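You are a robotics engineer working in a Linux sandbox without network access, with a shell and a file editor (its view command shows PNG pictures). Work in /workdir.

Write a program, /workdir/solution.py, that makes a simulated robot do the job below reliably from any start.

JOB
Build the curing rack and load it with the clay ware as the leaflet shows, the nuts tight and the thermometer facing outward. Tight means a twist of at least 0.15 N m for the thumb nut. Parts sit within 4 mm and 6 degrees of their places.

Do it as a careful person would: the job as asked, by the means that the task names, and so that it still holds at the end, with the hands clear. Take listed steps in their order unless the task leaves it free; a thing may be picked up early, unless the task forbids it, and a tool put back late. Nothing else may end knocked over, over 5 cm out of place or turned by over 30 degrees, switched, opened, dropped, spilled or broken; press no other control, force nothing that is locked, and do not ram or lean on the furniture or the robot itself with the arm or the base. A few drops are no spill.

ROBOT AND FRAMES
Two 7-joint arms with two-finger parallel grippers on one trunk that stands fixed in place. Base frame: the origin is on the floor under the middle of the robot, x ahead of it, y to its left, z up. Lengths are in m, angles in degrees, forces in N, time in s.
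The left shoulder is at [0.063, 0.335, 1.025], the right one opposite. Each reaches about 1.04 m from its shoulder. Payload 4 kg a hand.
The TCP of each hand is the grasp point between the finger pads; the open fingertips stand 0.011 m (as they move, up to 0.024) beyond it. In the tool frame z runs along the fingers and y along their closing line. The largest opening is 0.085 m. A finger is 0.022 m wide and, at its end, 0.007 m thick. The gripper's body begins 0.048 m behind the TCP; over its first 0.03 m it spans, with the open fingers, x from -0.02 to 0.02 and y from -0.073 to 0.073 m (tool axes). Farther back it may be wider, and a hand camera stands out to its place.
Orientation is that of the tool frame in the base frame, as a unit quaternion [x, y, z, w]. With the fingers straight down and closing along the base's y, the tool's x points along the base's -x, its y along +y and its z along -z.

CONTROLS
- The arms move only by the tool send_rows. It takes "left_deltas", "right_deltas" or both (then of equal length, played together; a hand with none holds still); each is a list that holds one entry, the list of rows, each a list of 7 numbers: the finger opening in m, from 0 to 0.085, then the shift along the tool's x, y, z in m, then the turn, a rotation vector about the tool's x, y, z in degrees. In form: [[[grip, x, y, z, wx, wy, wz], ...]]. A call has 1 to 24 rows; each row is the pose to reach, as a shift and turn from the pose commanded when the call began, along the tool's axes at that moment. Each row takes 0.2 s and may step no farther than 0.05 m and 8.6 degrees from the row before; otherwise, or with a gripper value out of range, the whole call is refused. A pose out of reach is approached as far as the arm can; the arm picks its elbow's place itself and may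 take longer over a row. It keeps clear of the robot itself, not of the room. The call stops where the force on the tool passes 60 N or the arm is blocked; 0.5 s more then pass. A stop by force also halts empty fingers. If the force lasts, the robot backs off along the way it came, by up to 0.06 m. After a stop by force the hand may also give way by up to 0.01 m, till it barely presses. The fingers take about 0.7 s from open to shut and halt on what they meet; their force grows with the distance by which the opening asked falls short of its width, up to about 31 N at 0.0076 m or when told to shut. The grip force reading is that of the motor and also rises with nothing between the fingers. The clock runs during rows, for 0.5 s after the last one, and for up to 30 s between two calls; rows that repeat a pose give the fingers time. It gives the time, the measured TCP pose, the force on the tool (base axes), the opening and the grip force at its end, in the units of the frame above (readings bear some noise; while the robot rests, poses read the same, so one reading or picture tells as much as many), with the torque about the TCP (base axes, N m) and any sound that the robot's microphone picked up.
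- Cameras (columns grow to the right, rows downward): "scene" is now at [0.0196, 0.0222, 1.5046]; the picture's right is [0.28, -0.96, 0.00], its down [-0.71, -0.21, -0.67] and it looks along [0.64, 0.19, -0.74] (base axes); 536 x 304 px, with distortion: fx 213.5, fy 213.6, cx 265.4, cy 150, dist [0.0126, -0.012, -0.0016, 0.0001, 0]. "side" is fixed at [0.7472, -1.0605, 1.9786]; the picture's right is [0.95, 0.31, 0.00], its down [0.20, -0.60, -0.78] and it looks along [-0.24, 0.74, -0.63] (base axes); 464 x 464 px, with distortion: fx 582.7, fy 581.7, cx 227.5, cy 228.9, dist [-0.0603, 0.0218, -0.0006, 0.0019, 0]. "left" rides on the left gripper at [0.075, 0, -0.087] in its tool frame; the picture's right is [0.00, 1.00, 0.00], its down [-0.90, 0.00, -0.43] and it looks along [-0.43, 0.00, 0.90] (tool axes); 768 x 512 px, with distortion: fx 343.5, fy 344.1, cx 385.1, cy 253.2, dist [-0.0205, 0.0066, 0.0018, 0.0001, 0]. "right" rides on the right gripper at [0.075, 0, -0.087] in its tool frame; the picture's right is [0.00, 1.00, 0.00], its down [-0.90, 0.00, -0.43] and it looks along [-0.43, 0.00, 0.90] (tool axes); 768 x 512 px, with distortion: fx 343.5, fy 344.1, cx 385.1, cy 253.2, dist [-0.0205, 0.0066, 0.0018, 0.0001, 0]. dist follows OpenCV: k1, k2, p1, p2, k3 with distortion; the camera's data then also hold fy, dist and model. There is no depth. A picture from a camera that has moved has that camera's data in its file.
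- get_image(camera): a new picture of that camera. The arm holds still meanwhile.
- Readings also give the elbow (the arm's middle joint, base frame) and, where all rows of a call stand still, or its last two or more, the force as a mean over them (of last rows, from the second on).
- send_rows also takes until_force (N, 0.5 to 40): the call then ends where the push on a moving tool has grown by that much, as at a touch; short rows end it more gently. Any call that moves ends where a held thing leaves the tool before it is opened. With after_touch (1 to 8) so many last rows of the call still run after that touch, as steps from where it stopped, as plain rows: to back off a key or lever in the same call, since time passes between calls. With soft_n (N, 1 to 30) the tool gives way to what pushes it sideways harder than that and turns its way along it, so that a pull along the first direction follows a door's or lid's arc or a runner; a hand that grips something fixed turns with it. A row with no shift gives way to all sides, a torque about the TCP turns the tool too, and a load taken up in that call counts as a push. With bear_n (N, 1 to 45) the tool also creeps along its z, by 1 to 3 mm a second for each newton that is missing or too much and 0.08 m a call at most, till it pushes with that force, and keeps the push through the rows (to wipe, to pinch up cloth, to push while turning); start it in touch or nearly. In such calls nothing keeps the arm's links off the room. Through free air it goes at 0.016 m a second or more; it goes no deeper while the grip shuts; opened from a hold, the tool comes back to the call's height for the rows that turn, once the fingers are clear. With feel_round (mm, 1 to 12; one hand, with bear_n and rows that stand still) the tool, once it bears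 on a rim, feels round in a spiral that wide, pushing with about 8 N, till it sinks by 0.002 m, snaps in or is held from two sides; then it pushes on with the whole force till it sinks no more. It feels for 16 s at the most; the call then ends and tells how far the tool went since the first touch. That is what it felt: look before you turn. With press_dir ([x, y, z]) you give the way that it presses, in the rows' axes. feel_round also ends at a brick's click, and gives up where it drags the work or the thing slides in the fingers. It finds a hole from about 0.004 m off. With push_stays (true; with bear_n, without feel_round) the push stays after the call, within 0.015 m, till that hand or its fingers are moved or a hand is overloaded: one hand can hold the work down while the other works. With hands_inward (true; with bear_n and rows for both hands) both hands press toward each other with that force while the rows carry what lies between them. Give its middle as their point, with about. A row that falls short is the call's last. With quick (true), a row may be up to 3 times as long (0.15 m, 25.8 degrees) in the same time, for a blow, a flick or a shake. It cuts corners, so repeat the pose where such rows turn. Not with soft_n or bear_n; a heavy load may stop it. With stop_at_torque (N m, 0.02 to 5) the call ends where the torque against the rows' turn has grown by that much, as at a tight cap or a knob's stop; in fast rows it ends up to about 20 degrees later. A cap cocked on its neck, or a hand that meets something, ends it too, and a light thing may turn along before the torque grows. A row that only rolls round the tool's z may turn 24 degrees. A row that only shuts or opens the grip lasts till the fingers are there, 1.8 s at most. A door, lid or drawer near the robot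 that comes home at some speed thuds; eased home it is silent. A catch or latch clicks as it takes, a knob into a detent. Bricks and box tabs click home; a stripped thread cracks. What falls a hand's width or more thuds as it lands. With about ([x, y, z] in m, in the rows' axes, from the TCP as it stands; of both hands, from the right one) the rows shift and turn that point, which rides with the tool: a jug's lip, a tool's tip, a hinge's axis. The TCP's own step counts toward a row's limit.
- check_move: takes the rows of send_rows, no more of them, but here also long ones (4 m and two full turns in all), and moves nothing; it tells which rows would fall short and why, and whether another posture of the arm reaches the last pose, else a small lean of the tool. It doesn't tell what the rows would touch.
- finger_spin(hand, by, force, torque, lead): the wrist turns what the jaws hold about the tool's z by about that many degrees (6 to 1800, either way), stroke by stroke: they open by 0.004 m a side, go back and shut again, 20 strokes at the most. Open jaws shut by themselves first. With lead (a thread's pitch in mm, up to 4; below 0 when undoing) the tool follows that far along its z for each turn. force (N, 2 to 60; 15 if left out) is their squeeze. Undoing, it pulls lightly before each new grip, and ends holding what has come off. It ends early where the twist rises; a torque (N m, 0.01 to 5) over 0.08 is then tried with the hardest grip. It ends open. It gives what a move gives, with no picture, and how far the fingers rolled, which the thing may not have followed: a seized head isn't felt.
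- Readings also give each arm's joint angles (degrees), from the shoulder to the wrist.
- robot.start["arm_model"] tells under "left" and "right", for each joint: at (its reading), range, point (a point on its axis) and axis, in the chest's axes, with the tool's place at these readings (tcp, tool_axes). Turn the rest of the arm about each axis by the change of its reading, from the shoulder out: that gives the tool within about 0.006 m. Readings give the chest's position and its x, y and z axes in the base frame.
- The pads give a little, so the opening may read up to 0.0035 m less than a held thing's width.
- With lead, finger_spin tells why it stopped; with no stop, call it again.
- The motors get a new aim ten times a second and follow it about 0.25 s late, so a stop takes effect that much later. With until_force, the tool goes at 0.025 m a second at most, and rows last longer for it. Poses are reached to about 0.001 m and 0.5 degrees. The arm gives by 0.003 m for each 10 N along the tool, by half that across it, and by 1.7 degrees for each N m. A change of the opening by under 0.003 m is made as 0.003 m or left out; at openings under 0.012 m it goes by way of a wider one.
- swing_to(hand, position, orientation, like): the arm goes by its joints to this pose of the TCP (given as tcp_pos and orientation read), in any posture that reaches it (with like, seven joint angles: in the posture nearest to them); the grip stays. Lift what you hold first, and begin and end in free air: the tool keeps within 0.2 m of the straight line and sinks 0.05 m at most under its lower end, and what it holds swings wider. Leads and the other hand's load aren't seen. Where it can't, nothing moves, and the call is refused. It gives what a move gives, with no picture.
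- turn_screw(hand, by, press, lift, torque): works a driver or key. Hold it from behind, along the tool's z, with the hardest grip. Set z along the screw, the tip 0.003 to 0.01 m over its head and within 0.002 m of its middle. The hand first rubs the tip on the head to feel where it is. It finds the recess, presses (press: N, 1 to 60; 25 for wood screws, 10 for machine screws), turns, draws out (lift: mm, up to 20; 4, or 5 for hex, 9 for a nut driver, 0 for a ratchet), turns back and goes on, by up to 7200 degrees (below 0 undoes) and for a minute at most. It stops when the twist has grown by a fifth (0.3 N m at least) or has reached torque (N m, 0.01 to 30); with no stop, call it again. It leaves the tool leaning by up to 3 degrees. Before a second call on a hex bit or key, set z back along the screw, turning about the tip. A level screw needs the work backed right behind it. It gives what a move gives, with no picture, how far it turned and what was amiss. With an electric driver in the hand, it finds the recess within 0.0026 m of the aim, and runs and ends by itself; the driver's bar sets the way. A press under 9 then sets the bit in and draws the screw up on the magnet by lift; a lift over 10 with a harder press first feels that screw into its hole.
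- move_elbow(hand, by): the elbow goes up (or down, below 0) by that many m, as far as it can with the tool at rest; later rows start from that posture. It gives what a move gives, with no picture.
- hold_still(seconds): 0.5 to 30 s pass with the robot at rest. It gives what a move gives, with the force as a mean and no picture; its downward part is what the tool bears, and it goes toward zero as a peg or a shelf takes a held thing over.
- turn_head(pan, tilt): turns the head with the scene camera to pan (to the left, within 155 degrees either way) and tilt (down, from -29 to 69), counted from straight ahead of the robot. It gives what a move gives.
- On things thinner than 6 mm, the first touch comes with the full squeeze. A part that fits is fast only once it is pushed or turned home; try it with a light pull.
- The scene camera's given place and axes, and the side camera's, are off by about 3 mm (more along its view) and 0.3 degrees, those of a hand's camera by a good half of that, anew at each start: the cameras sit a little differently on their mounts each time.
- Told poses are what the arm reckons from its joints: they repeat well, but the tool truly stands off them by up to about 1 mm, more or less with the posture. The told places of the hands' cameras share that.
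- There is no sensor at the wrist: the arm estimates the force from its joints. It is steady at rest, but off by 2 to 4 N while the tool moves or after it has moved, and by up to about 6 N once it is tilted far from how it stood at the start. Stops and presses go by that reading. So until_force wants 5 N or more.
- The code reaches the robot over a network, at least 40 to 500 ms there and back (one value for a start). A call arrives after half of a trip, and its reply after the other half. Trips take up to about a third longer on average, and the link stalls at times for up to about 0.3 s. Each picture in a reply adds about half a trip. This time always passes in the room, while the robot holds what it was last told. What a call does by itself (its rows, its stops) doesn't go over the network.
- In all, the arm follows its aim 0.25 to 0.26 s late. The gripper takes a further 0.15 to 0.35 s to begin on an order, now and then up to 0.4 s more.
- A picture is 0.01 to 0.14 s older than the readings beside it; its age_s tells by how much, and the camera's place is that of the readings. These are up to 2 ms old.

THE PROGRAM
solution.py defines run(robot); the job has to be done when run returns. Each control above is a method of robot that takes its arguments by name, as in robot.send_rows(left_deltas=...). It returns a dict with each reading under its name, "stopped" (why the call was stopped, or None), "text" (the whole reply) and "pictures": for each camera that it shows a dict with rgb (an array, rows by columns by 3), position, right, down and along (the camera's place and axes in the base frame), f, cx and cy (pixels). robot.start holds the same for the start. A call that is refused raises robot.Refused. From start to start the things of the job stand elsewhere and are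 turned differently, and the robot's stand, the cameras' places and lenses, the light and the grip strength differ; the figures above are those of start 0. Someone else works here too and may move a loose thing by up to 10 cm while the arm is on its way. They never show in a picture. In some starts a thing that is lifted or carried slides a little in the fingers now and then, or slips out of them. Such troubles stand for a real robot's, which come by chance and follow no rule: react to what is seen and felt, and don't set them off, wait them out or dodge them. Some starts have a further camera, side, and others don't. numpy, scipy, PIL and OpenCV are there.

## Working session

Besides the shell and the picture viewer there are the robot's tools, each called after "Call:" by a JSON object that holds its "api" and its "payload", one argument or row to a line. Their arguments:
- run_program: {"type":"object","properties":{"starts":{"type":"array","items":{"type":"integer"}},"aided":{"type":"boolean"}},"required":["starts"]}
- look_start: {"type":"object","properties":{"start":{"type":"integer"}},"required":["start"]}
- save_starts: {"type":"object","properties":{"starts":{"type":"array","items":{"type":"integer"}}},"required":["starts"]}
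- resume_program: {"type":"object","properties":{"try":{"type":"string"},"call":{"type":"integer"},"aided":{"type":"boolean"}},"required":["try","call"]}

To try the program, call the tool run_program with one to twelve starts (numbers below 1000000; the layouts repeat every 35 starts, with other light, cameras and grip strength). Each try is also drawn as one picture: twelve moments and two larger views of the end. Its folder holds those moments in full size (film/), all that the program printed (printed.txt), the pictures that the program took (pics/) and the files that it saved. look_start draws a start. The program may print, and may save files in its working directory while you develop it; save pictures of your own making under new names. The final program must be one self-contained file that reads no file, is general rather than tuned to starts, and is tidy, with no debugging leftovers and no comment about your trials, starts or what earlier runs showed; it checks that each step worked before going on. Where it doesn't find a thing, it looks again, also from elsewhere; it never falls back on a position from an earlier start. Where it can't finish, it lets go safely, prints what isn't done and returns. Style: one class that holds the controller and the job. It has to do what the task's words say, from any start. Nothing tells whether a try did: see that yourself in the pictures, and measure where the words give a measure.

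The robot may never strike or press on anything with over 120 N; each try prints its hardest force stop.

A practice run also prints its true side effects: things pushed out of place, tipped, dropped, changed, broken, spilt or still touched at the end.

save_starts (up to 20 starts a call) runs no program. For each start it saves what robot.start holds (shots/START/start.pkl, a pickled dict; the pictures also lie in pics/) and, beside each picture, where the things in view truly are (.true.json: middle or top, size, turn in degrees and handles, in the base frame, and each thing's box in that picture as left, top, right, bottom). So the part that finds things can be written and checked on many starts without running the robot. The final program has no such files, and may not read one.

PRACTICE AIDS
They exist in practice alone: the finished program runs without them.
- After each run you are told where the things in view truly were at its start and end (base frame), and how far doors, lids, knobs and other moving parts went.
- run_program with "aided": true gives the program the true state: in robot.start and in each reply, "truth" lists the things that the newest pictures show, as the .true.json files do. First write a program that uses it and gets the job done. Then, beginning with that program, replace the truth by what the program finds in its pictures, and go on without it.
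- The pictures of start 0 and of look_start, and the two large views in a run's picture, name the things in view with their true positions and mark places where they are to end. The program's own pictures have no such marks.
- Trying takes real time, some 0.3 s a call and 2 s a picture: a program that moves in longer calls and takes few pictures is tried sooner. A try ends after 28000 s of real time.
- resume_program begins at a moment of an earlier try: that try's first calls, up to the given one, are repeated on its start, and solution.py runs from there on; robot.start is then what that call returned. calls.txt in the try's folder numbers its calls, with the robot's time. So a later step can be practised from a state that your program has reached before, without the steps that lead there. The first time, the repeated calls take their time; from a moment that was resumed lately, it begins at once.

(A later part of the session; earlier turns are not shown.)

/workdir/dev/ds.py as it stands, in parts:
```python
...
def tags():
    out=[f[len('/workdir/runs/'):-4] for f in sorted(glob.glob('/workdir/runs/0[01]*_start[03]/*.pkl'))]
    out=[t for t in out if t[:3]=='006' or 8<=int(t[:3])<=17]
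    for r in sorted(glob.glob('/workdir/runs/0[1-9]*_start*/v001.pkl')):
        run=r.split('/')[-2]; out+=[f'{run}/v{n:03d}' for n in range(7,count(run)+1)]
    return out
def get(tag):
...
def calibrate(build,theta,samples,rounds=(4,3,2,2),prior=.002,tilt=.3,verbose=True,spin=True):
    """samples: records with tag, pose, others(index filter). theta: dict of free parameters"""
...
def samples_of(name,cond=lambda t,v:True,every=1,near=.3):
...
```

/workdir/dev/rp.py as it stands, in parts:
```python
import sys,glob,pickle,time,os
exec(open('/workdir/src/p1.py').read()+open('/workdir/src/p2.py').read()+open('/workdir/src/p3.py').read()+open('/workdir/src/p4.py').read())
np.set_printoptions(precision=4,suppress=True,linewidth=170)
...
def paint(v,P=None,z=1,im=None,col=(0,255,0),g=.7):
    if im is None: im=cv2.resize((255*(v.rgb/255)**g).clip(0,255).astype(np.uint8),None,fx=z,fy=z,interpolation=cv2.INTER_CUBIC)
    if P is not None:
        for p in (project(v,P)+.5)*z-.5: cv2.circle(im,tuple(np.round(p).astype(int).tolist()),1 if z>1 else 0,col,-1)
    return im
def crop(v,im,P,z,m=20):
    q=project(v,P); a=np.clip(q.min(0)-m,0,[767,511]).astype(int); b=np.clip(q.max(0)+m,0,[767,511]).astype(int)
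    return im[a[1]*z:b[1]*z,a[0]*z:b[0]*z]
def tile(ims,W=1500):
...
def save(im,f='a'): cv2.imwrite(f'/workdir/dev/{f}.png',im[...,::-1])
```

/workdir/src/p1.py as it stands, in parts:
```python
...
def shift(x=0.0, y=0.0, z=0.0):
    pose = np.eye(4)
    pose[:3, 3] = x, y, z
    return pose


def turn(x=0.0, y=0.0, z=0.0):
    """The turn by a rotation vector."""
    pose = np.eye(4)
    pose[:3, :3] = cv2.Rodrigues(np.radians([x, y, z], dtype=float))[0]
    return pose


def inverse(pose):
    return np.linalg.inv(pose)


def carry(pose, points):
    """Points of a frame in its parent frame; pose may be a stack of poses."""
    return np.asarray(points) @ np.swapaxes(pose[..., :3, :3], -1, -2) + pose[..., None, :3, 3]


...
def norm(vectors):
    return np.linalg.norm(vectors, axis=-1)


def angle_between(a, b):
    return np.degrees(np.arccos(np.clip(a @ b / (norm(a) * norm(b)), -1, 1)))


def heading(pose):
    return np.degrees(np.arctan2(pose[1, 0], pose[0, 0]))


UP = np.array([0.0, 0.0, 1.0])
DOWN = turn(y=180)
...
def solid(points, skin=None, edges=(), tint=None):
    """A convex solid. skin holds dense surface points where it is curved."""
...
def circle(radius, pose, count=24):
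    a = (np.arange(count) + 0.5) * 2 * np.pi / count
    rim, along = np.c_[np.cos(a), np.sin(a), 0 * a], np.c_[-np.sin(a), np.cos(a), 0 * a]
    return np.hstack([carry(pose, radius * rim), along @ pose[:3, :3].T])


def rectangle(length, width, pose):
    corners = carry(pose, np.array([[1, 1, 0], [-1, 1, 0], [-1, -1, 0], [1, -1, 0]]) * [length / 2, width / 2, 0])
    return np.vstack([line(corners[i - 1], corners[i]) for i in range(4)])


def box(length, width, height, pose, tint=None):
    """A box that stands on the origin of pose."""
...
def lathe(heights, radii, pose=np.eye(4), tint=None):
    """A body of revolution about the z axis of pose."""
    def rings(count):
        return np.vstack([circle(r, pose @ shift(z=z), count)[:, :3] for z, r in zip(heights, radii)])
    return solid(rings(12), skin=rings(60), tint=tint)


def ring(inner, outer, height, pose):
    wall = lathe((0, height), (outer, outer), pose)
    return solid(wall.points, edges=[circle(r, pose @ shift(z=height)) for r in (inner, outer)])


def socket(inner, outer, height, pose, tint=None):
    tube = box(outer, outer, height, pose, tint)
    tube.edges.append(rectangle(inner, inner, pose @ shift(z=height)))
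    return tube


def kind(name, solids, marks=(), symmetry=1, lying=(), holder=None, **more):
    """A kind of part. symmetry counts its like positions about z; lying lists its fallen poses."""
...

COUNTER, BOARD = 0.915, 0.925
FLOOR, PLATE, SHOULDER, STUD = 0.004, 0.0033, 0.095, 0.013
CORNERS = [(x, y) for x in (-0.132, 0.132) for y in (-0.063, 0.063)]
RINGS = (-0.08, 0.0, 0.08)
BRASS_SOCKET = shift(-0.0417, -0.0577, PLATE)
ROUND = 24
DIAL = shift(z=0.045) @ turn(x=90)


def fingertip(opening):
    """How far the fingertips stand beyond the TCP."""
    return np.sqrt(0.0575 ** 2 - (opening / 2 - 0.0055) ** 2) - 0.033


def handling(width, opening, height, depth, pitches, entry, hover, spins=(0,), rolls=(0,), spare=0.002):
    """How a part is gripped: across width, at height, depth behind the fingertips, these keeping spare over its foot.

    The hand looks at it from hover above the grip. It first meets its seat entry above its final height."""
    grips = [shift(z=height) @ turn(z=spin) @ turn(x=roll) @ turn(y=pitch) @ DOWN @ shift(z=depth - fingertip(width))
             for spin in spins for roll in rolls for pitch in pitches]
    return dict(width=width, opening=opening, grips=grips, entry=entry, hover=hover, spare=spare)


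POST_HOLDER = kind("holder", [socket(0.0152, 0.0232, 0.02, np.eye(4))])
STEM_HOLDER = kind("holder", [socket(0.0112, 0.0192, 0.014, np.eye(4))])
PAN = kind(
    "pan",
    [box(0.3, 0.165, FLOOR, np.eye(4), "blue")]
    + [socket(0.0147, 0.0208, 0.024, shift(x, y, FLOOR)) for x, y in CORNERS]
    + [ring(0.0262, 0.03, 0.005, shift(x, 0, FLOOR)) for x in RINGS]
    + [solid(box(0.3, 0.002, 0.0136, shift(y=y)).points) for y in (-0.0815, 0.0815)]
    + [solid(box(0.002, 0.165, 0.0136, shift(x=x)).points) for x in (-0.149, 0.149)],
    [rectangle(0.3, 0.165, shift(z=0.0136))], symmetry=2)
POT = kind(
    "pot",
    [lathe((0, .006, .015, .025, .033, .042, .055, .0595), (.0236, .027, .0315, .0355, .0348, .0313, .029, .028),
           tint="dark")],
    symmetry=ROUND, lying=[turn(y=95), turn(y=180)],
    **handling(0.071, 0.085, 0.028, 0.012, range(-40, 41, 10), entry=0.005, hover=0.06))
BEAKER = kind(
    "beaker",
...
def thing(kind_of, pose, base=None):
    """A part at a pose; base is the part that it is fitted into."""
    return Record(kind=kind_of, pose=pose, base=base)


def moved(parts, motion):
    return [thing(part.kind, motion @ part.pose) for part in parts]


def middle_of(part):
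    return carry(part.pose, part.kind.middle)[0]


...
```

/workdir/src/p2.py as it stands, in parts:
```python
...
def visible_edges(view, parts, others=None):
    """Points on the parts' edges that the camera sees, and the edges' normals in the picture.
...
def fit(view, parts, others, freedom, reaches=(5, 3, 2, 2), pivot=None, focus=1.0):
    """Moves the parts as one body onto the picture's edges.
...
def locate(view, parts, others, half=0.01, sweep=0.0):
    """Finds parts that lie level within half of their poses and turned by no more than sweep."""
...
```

View /workdir/dev/a.png

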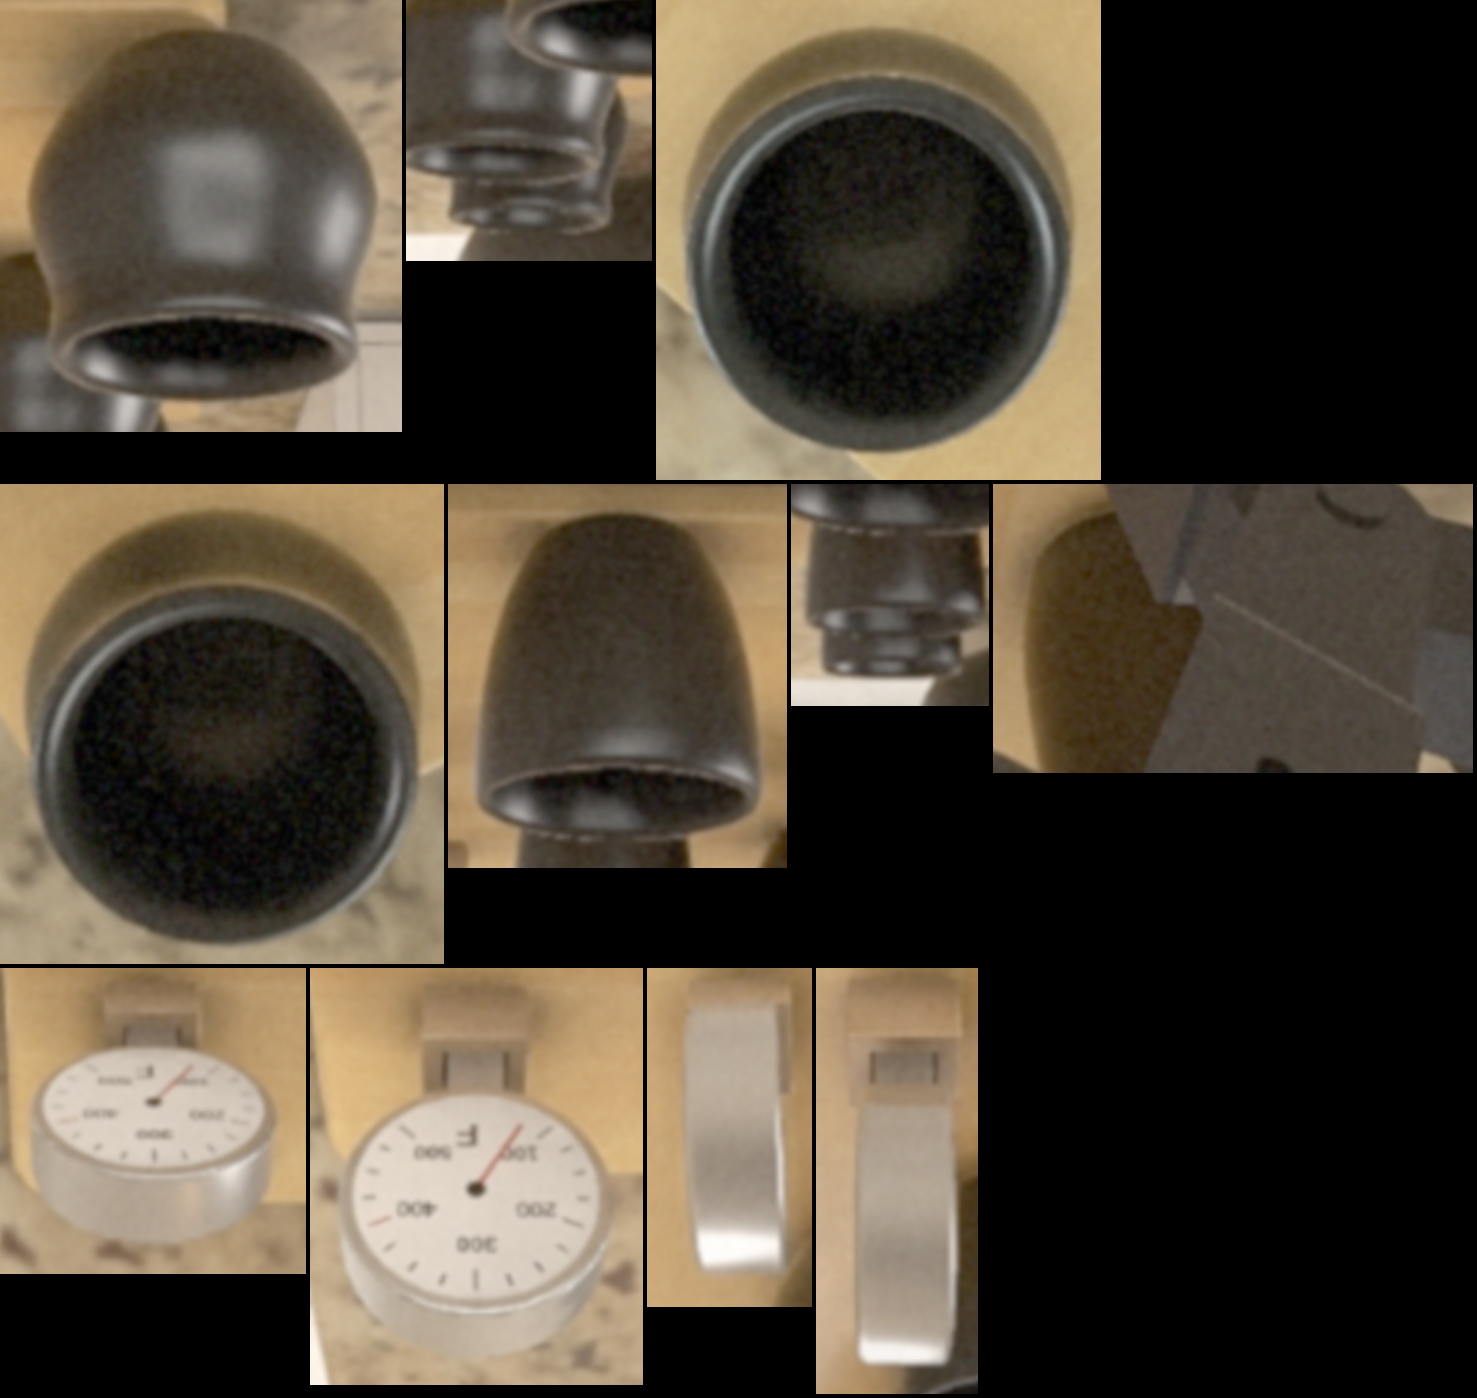

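```bash
cd /workdir/dev && export OMP_NUM_THREADS=1 OPENBLAS_NUM_THREADS=1 && tail -3 k1.txt && cat > k3.py <<'EOF'
from ds import *
H=(0,.006,.015,.025,.033,.042)
def build(r0,r1,r2,r3,r4,r5,ro,zo,ri):
    return kind("pot",[lathe(H+(zo,),(r0,r1,r2,r3,r4,r5,ro),tint="dark")],[circle(ri,shift(z=zo),40),circle(ro,shift(z=zo),40)],symmetry=ROUND)
S=samples_of('pot',every=3,near=.25); print(len(S)); S=S[::2]
calibrate(build,dict(r0=.0228,r1=.0267,r2=.031,r3=.0352,r4=.0348,r5=.0313,ri=.0235,ro=.029,zo=.058),S,(5,4,3,3,2,2,2,2),spin=False)
H=(0,.006,.015,.025,.035,.045)
def build(r0,r1,r2,r3,r4,r5,ro,zo,ri):
    return kind("beaker",[lathe(H+(zo,),(r0,r1,r2,r3,r4,r5,ro),tint="dark")],[circle(ri,shift(z=zo),40),circle(ro,shift(z=zo),40)],symmetry=ROUND)
S=samples_of('beaker',near=.25); print(len(S)); S=S[:60]
calibrate(build,dict(r0=.018,r1=.0202,r2=.0237,r3=.0254,r4=.0263,r5=.0265,ri=.0237,ro=.0262,zo=.0505),S,(4,3,3,2,2,2,2),spin=False)
EOF
cat > k4.py <<'EOF'
from ds import *
def build(w,sh,r,st):
    return kind("post",[box(w,w,sh,np.eye(4)),lathe((0,st-.003,st-.001,st),(r,r,.0022,.0005),shift(z=sh))],symmetry=4)
S=samples_of('post',near=.22,cond=lambda t,v:t.t['centre'][2]<.98); print(len(S)); S=S[::3]
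calibrate(build,dict(w=.014,sh=.095,r=.003,st=.013),S,(4,3,3,2,2,2))
def build(r,z0,z1,hr,r2):
    return kind("nut",[lathe((z0,z1),(r,r)),solid(lathe((0,z0),(.007,.007)).points)],[circle(r2,shift(z=z1)),circle(hr,shift(z=z1),12)],symmetry=ROUND)
S=samples_of('nut',near=.25); print(len(S)); S=S[:60]
calibrate(build,dict(r=.0128,z0=.004,z1=.0148,hr=.003,r2=.0128),S,(4,3,3,2,2,2),spin=False)
def build(R,t0,t1,rf,zc,w):
    D=shift(z=zc)@turn(x=90)
    return kind("thermometer",[lathe((t0,t1),(R,R),D),box(w,w,.024,np.eye(4))],[circle(R,D@shift(z=t0)),circle(R,D@shift(z=t1)),circle(rf,D@shift(z=t1+.0003)),circle(.0014,D@shift(z=t1+.0005),8)])
S=samples_of('thermometer',near=.3); print(len(S)); S=S[:60]
calibrate(build,dict(R=.022,t0=-.007,t1=.007,rf=.0194,zc=.045,w=.01),S,(4,3,3,2,2,2))
EOF
(python3 k4.py > k4.txt 2>&1 &) ; python3 k3.py | awk '!/^[345] /'; sleep 25; awk '!/^[345] /' k4.txt
```

```text
1.5 51 match 0.739 wall=13.06 si=14.44 so=20.66 sh=27.16 sx=131.83 sy=62.93 rx=83.90 ri=28.22 ro=31.97 rh=8.66 fl=4.13 L=299.78 W=165.00
sd wall=0.30 si=0.04 so=0.03 sh=0.29 sx=0.16 sy=0.08 rx=0.11 ri=0.04 ro=0.04 rh=0.31 fl=0.31 L=0.37 W=0.21
pose mean [0.1584 0.4651 0.0022] sd [0.82   0.6277 0.9004]
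93
2 47 match 0.504 r0=22.03 r1=26.87 r2=31.00 r3=35.02 r4=34.86 r5=31.30 ri=24.29 ro=28.76 zo=58.56
2 47 match 0.520 r0=22.06 r1=26.97 r2=30.96 r3=35.02 r4=34.87 r5=31.30 ri=24.35 ro=28.76 zo=58.51
2 47 match 0.532 r0=22.16 r1=27.07 r2=30.94 r3=35.05 r4=34.90 r5=31.30 ri=24.41 ro=28.79 zo=58.47
2 47 match 0.546 r0=22.24 r1=27.18 r2=30.93 r3=35.07 r4=34.90 r5=31.30 ri=24.46 ro=28.81 zo=58.43
sd r0=0.30 r1=0.11 r2=0.04 r3=0.03 r4=0.05 r5=2.00 ri=0.03 ro=0.03 zo=0.12
pose mean [ 0.3329  0.2777 -0.4019] sd [0.8687 0.9371 0.8743]
45
2 45 match 0.592 r0=17.61 r1=20.17 r2=23.48 r3=25.35 r4=26.29 r5=26.58 ri=23.72 ro=25.94 zo=51.18
2 45 match 0.616 r0=17.57 r1=20.16 r2=23.45 r3=25.36 r4=26.28 r5=26.57 ri=23.70 ro=25.93 zo=51.18
2 45 match 0.613 r0=17.56 r1=20.14 r2=23.43 r3=25.38 r4=26.29 r5=26.61 ri=23.72 ro=25.95 zo=51.19
2 45 match 0.615 r0=17.54 r1=20.15 r2=23.41 r3=25.38 r4=26.28 r5=26.62 ri=23.71 ro=25.95 zo=51.21
sd r0=0.13 r1=0.10 r2=0.07 r3=0.06 r4=0.06 r5=0.05 ri=0.04 ro=0.04 zo=0.14
pose mean [ 0.1035  0.1595 -0.4508] sd [0.7105 0.8181 0.9241]
102
2 34 match 0.531 w=13.68 sh=94.78 r=2.81 st=13.81
2 34 match 0.544 w=13.68 sh=94.69 r=2.80 st=13.90
2 34 match 0.563 w=13.66 sh=94.65 r=2.79 st=13.94
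sd w=0.05 sh=0.37 r=0.02 st=0.09
pose mean [ 0.0653  0.158  -0.0189] sd [0.5195 0.705  0.8498]
51
2 51 match 0.790 r=12.58 z0=3.81 z1=14.87 hr=3.22 r2=12.59
2 51 match 0.808 r=12.58 z0=3.89 z1=14.94 hr=3.22 r2=12.59
2 51 match 0.819 r=12.58 z0=3.85 z1=14.90 hr=3.22 r2=12.59
sd r=0.03 z0=0.31 z1=0.30 hr=0.02 r2=0.03
pose mean [0.5085 0.6571 0.0015] sd [0.6048 0.6931 0.6585]
8
2 8 match 0.542 R=21.47 t0=-6.92 t1=6.62 rf=19.55 zc=43.08 w=9.88
2 8 match 0.552 R=21.51 t0=-7.02 t1=6.52 rf=19.56 zc=43.07 w=9.81
2 8 match 0.552 R=21.53 t0=-7.11 t1=6.45 rf=19.57 zc=43.07 w=9.71
sd R=0.08 t0=0.17 t1=0.16 rf=0.10 zc=0.30 w=0.22
pose mean [ 0.5216 -0.9011  0.5773] sd [0.8374 0.9788 1.0526]
```

```bash
cd /workdir && cp -r src src_v1 && python3 - <<'EOF'
s=open('src/p1.py').read()
a=s.index('COUNTER, BOARD = '); b=s.index('SHEET = ')
new='''COUNTER, BOARD = 0.915, 0.925
FLOOR, PLATE, SHOULDER, STUD, THREAD = 0.004, 0.003, 0.095, 0.0135, 0.0055
CORNERS = [(x, y) for x in (-0.132, 0.132) for y in (-0.063, 0.063)]
RINGS = (-0.084, 0.0, 0.084)
BRASS_SOCKET = shift(-0.042, -0.0579, PLATE)
ROUND = 24
DIAL = shift(z=0.045) @ turn(x=90)
PITCHES = range(-40, 41, 10)


def fingertip(opening):
    """How far the fingertips stand beyond the TCP."""
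    return np.sqrt(0.0575 ** 2 - (opening / 2 - 0.0055) ** 2) - 0.033


def handling(width, opening, height, depth, pitches, entry, play, hover, spins=(0,), rolls=(0,), spare=0.002):
    """How a part is gripped: across width, at height, depth behind the fingertips, these keeping spare over its foot.

    The hand looks at it from hover above the grip. It first meets its seat entry above its final height, and
    has to be brought there to within play."""
    grips = [shift(z=height) @ turn(z=spin) @ turn(x=roll) @ turn(y=pitch) @ DOWN @ shift(z=depth - fingertip(width))
             for spin in spins for roll in rolls for pitch in pitches]
    return dict(width=width, opening=opening, grips=grips, entry=entry, play=play, hover=hover, spare=spare)


def vessel(name, heights, radii, mouth, **more):
    """A piece of dark clay ware, with the inner radius of its rim."""
    rims = [circle(radius, shift(z=heights[-1]), 32) for radius in (mouth, radii[-1])]
    return kind(name, [lathe(heights, radii, tint="dark")], rims, symmetry=ROUND, **more)


POST_HOLDER = kind("holder", [socket(0.0152, 0.0232, 0.02, np.eye(4))])
STEM_HOLDER = kind("holder", [socket(0.0112, 0.0192, 0.014, np.eye(4))])
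PAN = kind(
    "pan",
    [box(0.3, 0.165, FLOOR, np.eye(4), "blue")]
    + [socket(0.0145, 0.0207, 0.0235, shift(x, y, FLOOR)) for x, y in CORNERS]
    + [ring(0.0282, 0.032, 0.005, shift(x, 0, FLOOR)) for x in RINGS]
    + [solid(box(0.3, 0.002, 0.0134, shift(y=y)).points) for y in (-0.0815, 0.0815)]
    + [solid(box(0.002, 0.165, 0.0134, shift(x=x)).points) for x in (-0.149, 0.149)],
    [rectangle(0.3, 0.165, shift(z=0.0134))], symmetry=2)
POT = vessel(
    "pot", (0, .006, .015, .025, .033, .042, .0584), (.0226, .027, .031, .0352, .0349, .0327, .0288), 0.0245,
    lying=[turn(y=95), turn(y=180)],
    **handling(0.071, 0.085, 0.028, 0.012, PITCHES, entry=0.005, play=0.0015, hover=0.06))
BEAKER = vessel(
    "beaker", (0, .006, .015, .025, .035, .045, .051), (.0176, .0202, .0234, .0254, .0263, .0266, .026), 0.0237,
    lying=[turn(y=85), turn(y=180)],
    **handling(0.0525, 0.07, 0.04, 0.016, PITCHES, entry=0.005, play=0.0015, hover=0.055))
POST = kind(
    "post",
    [box(0.0138, 0.0138, SHOULDER, np.eye(4)),
     lathe((0, STUD - .003, STUD - .001, STUD), (.0029, .0029, .0022, .0005), shift(z=SHOULDER)),
     solid(box(0.013, 0.013, 0.002, shift(z=SHOULDER - 0.002)).points, tint="steel")],
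    symmetry=4, lying=[turn(y=90)], holder=POST_HOLDER,
    **handling(0.014, 0.04, 0.06, 0.012, PITCHES, entry=0.024, play=0.0005, hover=0.075))
DECK = kind(
    "deck",
    [box(0.3003, 0.165, PLATE, np.eye(4)), socket(0.0106, 0.0166, 0.0156, BRASS_SOCKET, "brass")]
    + [ring(0.0224, 0.026, 0.005, shift(x, 0, PLATE)) for x in RINGS]
    + [box(0.17, 0.002, 0.0146, shift(0, y, PLATE)) for y in (-0.0813, 0.0813)]
    + [box(0.003, 0.0435, 0.0288, shift(x, 0, PLATE)) for x in (-0.1485, 0.1485)],
    [circle(0.0044, shift(x, y, PLATE), 12) for x, y in CORNERS]
    + [circle(0.0038, shift(x, y, PLATE), 10) for x in (-0.042, 0.042) for y in (0.022, 0.05)],
    **handling(0.052, 0.066, PLATE, 0, (0,), entry=STUD, play=0.0007, hover=0.06, spins=(90, -90), spare=PLATE + 0.0003))
NUT = kind(
    "nut",
    [lathe((0.004, 0.0149), (0.0126, 0.0126), tint="brass"), solid(lathe((0, 0.004), (0.007, 0.007)).points)],
    [circle(0.0126, shift(z=0.0149)), circle(0.0032, shift(z=0.0149), 12)],
    symmetry=ROUND, lying=[turn(y=90), turn(y=180)],
    **handling(0.0256, 0.038, 0.009, 0.006, (0, 15, -15, 25, -25), entry=0.0045, play=0.0006, hover=0.055, spare=0.003))
THERMOMETER = kind(
    "thermometer",
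    [lathe((-0.007, 0.007), (0.0217, 0.0217), DIAL, "steel"), box(0.01, 0.01, 0.024, np.eye(4))],
    [circle(r, DIAL @ shift(z=z)) for r, z in ((0.0217, 0.007), (0.0217, -0.007), (0.0195, 0.007))],
    lying=[turn(x=90), turn(x=-90)], holder=STEM_HOLDER,
    **handling(0.044, 0.06, 0.045, 0.012, PITCHES, entry=0.0156, play=0.0005, hover=0.055, spins=(90, -90), rolls=(0, 20, -20)))
'''
open('src/p1.py','w').write(s[:a]+new+s[b:])
EOF
cd dev; export OMP_NUM_THREADS=1 OPENBLAS_NUM_THREADS=1; cat > u4.py <<'EOF'
from ds import *
import collections
R=collections.defaultdict(list)
for tag in tags():
    if tag[:3]!='019' or int(tag[-3:])%2: continue
    v,T=get(tag)
    for t in T:
        if t.t['tilt'] or norm(middle_of(t)-v.eye)>.3: continue
        O=[o for o in T if o is not t]
        if t.kind is PAN:
            p=thing(PAN,shift(.004,-.003)@t.pose)
            r=locate(v,[p],O,.012,4)
            if r.share<.15: continue
            r2=fit(v,moved([p],r.motion),O,[.002,.002,.001,0,0,.5],(2,2))
            e=inverse(t.pose)@r2.motion@r.motion@p.pose
            R['pan'+tag[9:-5]].append(np.r_[(r2.motion@r.motion@p.pose-t.pose)[:3,3]*1000,heading(e),r.quality,r2.quality])
        if t.kind in (POT,BEAKER) and norm(middle_of(t)-v.eye)<.2 and t.t['centre'][2]<.956:
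            r=fit(v,[t],O,[.003,.003,.0005,0,0,0],(4,3,2,2))
            if r.share<.6: continue
            f=fit(v,moved([t],r.motion),O,[.004,.004,.008,8,8,0],(6,5,4,3,2,2))
            m=f.motion@r.motion
            R[t.kind.name].append(np.r_[(carry(r.motion,middle_of(t))[0]-middle_of(t))*1000,r.quality,(carry(m,middle_of(t))[0]-middle_of(t))*1000,angle_between(m[:3,2],UP),f.quality-r.quality])
for k,x in R.items():
    x=np.array(x); print(k,len(x)); print(' mean',x.mean(0).round(2),'\n sd',x.std(0).round(2),'\n min',x.min(0).round(2),'\n max',x.max(0).round(2))
EOF
python3 u4.py
```

```text
pan2 29
 mean [ 0.75  0.14 -0.08  0.05  1.74  1.76] 
 sd [1.29 1.3  0.27 0.73 0.23 0.23] 
 min [-2.11 -2.75 -0.41 -0.44  1.22  1.23] 
 max [5.8  3.37 0.78 3.86 2.07 2.07]
pot 48
 mean [-0.01  0.13 -0.35  1.72 -0.04  0.37 -0.52  1.39  0.15] 
 sd [0.61 0.7  0.44 0.25 0.87 1.12 1.12 1.43 0.18] 
 min [-1.27 -1.09 -1.07  1.07 -2.62 -1.55 -2.73  0.17 -0.02] 
 max [1.16 1.67 0.47 2.1  1.57 5.52 4.76 9.21 0.76]
pan20 58
 mean [-0.65  0.36 -0.58  0.04  1.71  1.71] 
 sd [2.45 3.14 0.44 0.74 0.31 0.31] 
 min [-6.38 -8.51 -1.3  -2.55  0.64  0.61] 
 max [6.69 9.19 0.76 3.64 2.18 2.18]
beaker 2
 mean [-0.44  0.4  -0.35  2.06 -1.02  0.32 -0.3   1.09  0.06] 
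 sd [0.23 1.06 0.25 0.03 0.03 1.48 1.   0.07 0.  ] 
 min [-0.68 -0.65 -0.6   2.04 -1.05 -1.16 -1.3   1.02  0.06] 
 max [-0.21  1.46 -0.1   2.09 -0.99  1.8   0.7   1.16  0.06]
pan3 22
 mean [-0.56  2.01 -0.15  0.51  1.72  1.72] 
 sd [1.98 1.71 0.94 0.75 0.24 0.24] 
 min [-6.46 -0.17 -2.24 -1.07  0.93  0.94] 
 max [1.36 6.63 0.94 3.55 2.01 2.01]
pan5 17
 mean [-0.87 -1.46 -0.94  0.31  1.66  1.67] 
 sd [1.2  3.56 0.22 1.47 0.28 0.26] 
 min [-2.01 -9.97 -1.27 -3.9   1.21  1.22] 
 max [ 1.76  7.8  -0.42  3.37  2.11  2.11]
```

```bash
cd /workdir/dev; export OMP_NUM_THREADS=1 OPENBLAS_NUM_THREADS=1; cat > u5.py <<'EOF'
from ds import *
ims=[];ims2=[]
for tag in tags():
    if tag[:3]!='019' or int(tag[-3:])%2: continue
    v,T=get(tag)
    for t in T:
        if t.t['tilt'] or norm(middle_of(t)-v.eye)>.3: continue
        O=[o for o in T if o is not t]
        if t.kind is PAN:
            p=thing(PAN,shift(.004,-.003)@t.pose)
            r=locate(v,[p],O,.012,4)
            if r.share<.15: continue
            q=r.motion@p.pose; e=inverse(t.pose)@q
            if norm(e[:2,3])>.003:
                r0=locate(v,[t],O,.001,0)
                print(tag,(e[:3,3]*1000).round(1),round(heading(e),1),'q %.2f s %.2f'%(r.quality,r.share),'true q %.2f'%r0.quality,(inverse(t.pose)@r0.motion@t.pose)[:2,3].round(4))
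                if len(ims)<6 and tag[-1] in '048': ims.append(cv2.resize(paint(v,visible_edges(v,[thing(PAN,q)],O)[0],2),None,fx=.32,fy=.32,interpolation=cv2.INTER_AREA))
        if t.kind in (POT,BEAKER) and norm(middle_of(t)-v.eye)<.2 and t.t['centre'][2]<.956:
            r=fit(v,[t],O,[.003,.003,.0005,0,0,0],(4,3,2,2))
            if r.share<.6: continue
            f=fit(v,moved([t],r.motion),O,[.004,.004,.008,8,8,0],(6,5,4,3,2,2))
            m=f.motion@r.motion
            if angle_between(m[:3,2],UP)>3 or f.quality-r.quality>.4:
                print(tag,'pot',angle_between(m[:3,2],UP),r.quality,f.quality)
                im=paint(v,visible_edges(v,moved([t],r.motion),O)[0],2); paint(v,visible_edges(v,moved([t],m),O)[0],2,im,(255,0,0))
                c=crop(v,im,carry(t.pose,t.kind.points),2,10); s=370/max(c.shape); ims2.append(cv2.resize(c,None,fx=s,fy=s))
save(tile(ims+ims2[:8]))
EOF
python3 u5.py
```

```text
019_start2/v020 pot 0.2781184948512487 1.2452153116871576 2.0045512184870895
019_start2/v024 [ 3.3 -0.6  0. ] -0.2 q 1.62 s 0.46 true q 1.94 [ 0.0002 -0.0007]
019_start2/v042 [ 3.3 -0.9 -0.2] -0.2 q 1.64 s 0.34 true q 2.05 [ 0.0002 -0.0009]
019_start2/v070 [ 0.6 -6.2 -0. ] 3.8 q 1.25 s 0.28 true q 1.40 [-0.0002 -0.0004]
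019_start2/v078 [-3.2 -1.7  0.6] 0.2 q 1.22 s 0.24 true q 1.59 [-0.0003 -0.0001]
019_start2/v080 [-2.6 -1.5 -0.2] 0.5 q 1.44 s 0.35 true q 1.77 [-0.0002 -0.0005]
019_start20/v044 [ 9.5  2.6 -0.5] -0.6 q 0.64 s 0.38 true q 1.47 [-0.0012  0.0002]
019_start20/v046 [ 9.1  1.3 -0.6] -0.1 q 0.64 s 0.38 true q 1.46 [-0.0012  0.0001]
019_start20/v058 [ 4.5 -9.6  0. ] 3.6 q 1.21 s 0.26 true q 1.78 [ 0.0002 -0.0003]
019_start20/v060 [4.2 0.  0. ] 0.5 q 1.23 s 0.25 true q 1.80 [-0.0002 -0.0002]
019_start20/v062 [4.4 0.3 0.1] 0.5 q 1.13 s 0.24 true q 1.77 [0.     0.0003]
019_start20/v066 [ 4.9  0.8 -0.1] 0.3 q 1.52 s 0.20 true q 1.81 [-0.0008  0.0006]
019_start20/v068 [ 3.3 -0.1 -0.2] -0.1 q 1.48 s 0.24 true q 1.86 [-0.0009 -0.0002]
019_start20/v070 [ 3.5  0.1 -0.2] -0.1 q 1.49 s 0.25 true q 1.90 [-0.0008  0.0001]
019_start20/v078 [-0.7 -3.5 -0.1] 0.1 q 1.84 s 0.18 true q 2.03 [-0.0007  0.0002]
019_start20/v082 [-1.  -3.5 -0.2] 0.1 q 1.94 s 0.16 true q 1.95 [-0.0009  0.0001]
019_start20/v084 [-4.2  0.3 -0.1] -0.1 q 1.80 s 0.23 true q 2.03 [-0.001   0.0002]
019_start20/v088 [-3.2 -2.9 -0.3] -0.1 q 1.96 s 0.16 true q 2.12 [-0.0004 -0.0028]
019_start20/v090 [-0.3 -3.1 -0.2] -0.0 q 1.89 s 0.16 true q 1.97 [-0.0001  0.0006]
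019_start20/v094 [-4.4  6.3 -0. ] 2.9 q 1.57 s 0.24 true q 1.86 [-0.0007 -0.0004]
019_start20/v098 [-8.3  0.7  0. ] -0.1 q 1.53 s 0.19 true q 1.95 [-0.0004  0.0004]
019_start20/v106 [-10.4   0.3   0.2] 0.2 q 1.56 s 0.20 true q 1.78 [-0.0004  0.0006]
019_start20/v108 [-7.8  0.5 -0.1] 0.1 q 1.66 s 0.19 true q 1.87 [-0.0003  0.0005]
019_start20/v110 [-4.8 -1.4 -0.1] -2.6 q 1.49 s 0.18 true q 1.78 [-0.0001  0.0005]
019_start20/v112 [-3.5  0.4 -0.1] 0.0 q 1.76 s 0.23 true q 1.85 [-0.0003  0.0005]
019_start20/v118 [ 4.7  0.6 -0.2] -0.4 q 1.47 s 0.21 true q 1.93 [-0.0009  0.0006]
019_start20/v120 [-0.7 -3.2 -0.2] -0.1 q 1.79 s 0.21 true q 2.01 [-0.0005  0.0006]
019_start20/v124 [-4.2  0.7 -0.1] -0.4 q 1.55 s 0.22 true q 1.87 [-0.0009  0.0007]
019_start20/v126 [-4.  -3.3 -0.1] -0.2 q 1.72 s 0.16 true q 1.91 [-0.0007  0.0005]
019_start20/v128 [-3.8 -3.4  0. ] -0.1 q 1.66 s 0.17 true q 1.91 [-0.0005  0.0004]
019_start20/v130 [-4.3 -3.5 -0. ] -0.2 q 1.70 s 0.17 true q 1.93 [-0.0009  0.0002]
019_start20/v142 [ 3.5  0.  -0.2] 0.4 q 1.63 s 0.27 true q 2.00 [-0.0009 -0.    ]
019_start3/v008 pot 4.674108528867077 1.2482405760780417 1.6706444365116209
019_start3/v036 [-4.6 -7.   0.2] 3.7 q 0.93 s 0.38 true q 1.39 [-0.0021  0.0007]
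019_start3/v038 [-2.5 -1.7 -1.9] 0.5 q 1.56 s 0.47 true q 1.83 [-0.0022  0.0004]
019_start3/v042 [-1.1 -3.2 -0.1] 0.4 q 1.88 s 0.21 true q 2.07 [-0.0011  0.0004]
019_start3/v044 [-6.6  0.7 -0.2] 0.4 q 1.73 s 0.20 true q 1.93 [-0.0009  0.0007]
019_start3/v046 [-6.4  0.7 -0.1] 0.4 q 1.71 s 0.20 true q 1.58 [-0.0011 -0.0006]
019_start3/v056 [-0.9 -3.2  0. ] 0.4 q 1.79 s 0.24 true q 1.99 [-0.0011  0.0002]
019_start3/v062 pot 0.6253613100278315 1.4294087551601111 1.9633120255005965
019_start3/v062 pot 3.4262655514539646 1.0738102922207027 1.2829324495249477
019_start5/v008 pot 0.8976513523726745 1.4262633529305364 1.9977663436518867
019_start5/v014 pot 1.0278699077185771 1.3422493778653692 2.069111147698779
019_start5/v048 pot 9.207553536546918 2.0787687954122003 2.0811558390758513
019_start5/v054 pot 4.304328857538873 1.530816240367709 1.9006207720026387
019_start5/v064 [-2.2  2.  -0.8] 0.4 q 1.29 s 0.33 true q 1.76 [0.0012 0.0018]
019_start5/v070 [-2.4  8.4 -0.6] 3.2 q 1.21 s 0.30 true q 1.73 [0.0012 0.0015]
019_start5/v082 [ 2.6 -7.5 -0.5] -4.0 q 1.33 s 0.23 true q 1.75 [0.0016 0.0014]
019_start5/v084 [-2.7  9.9 -0.2] 3.4 q 1.27 s 0.27 true q 1.72 [0.0016 0.0017]
```

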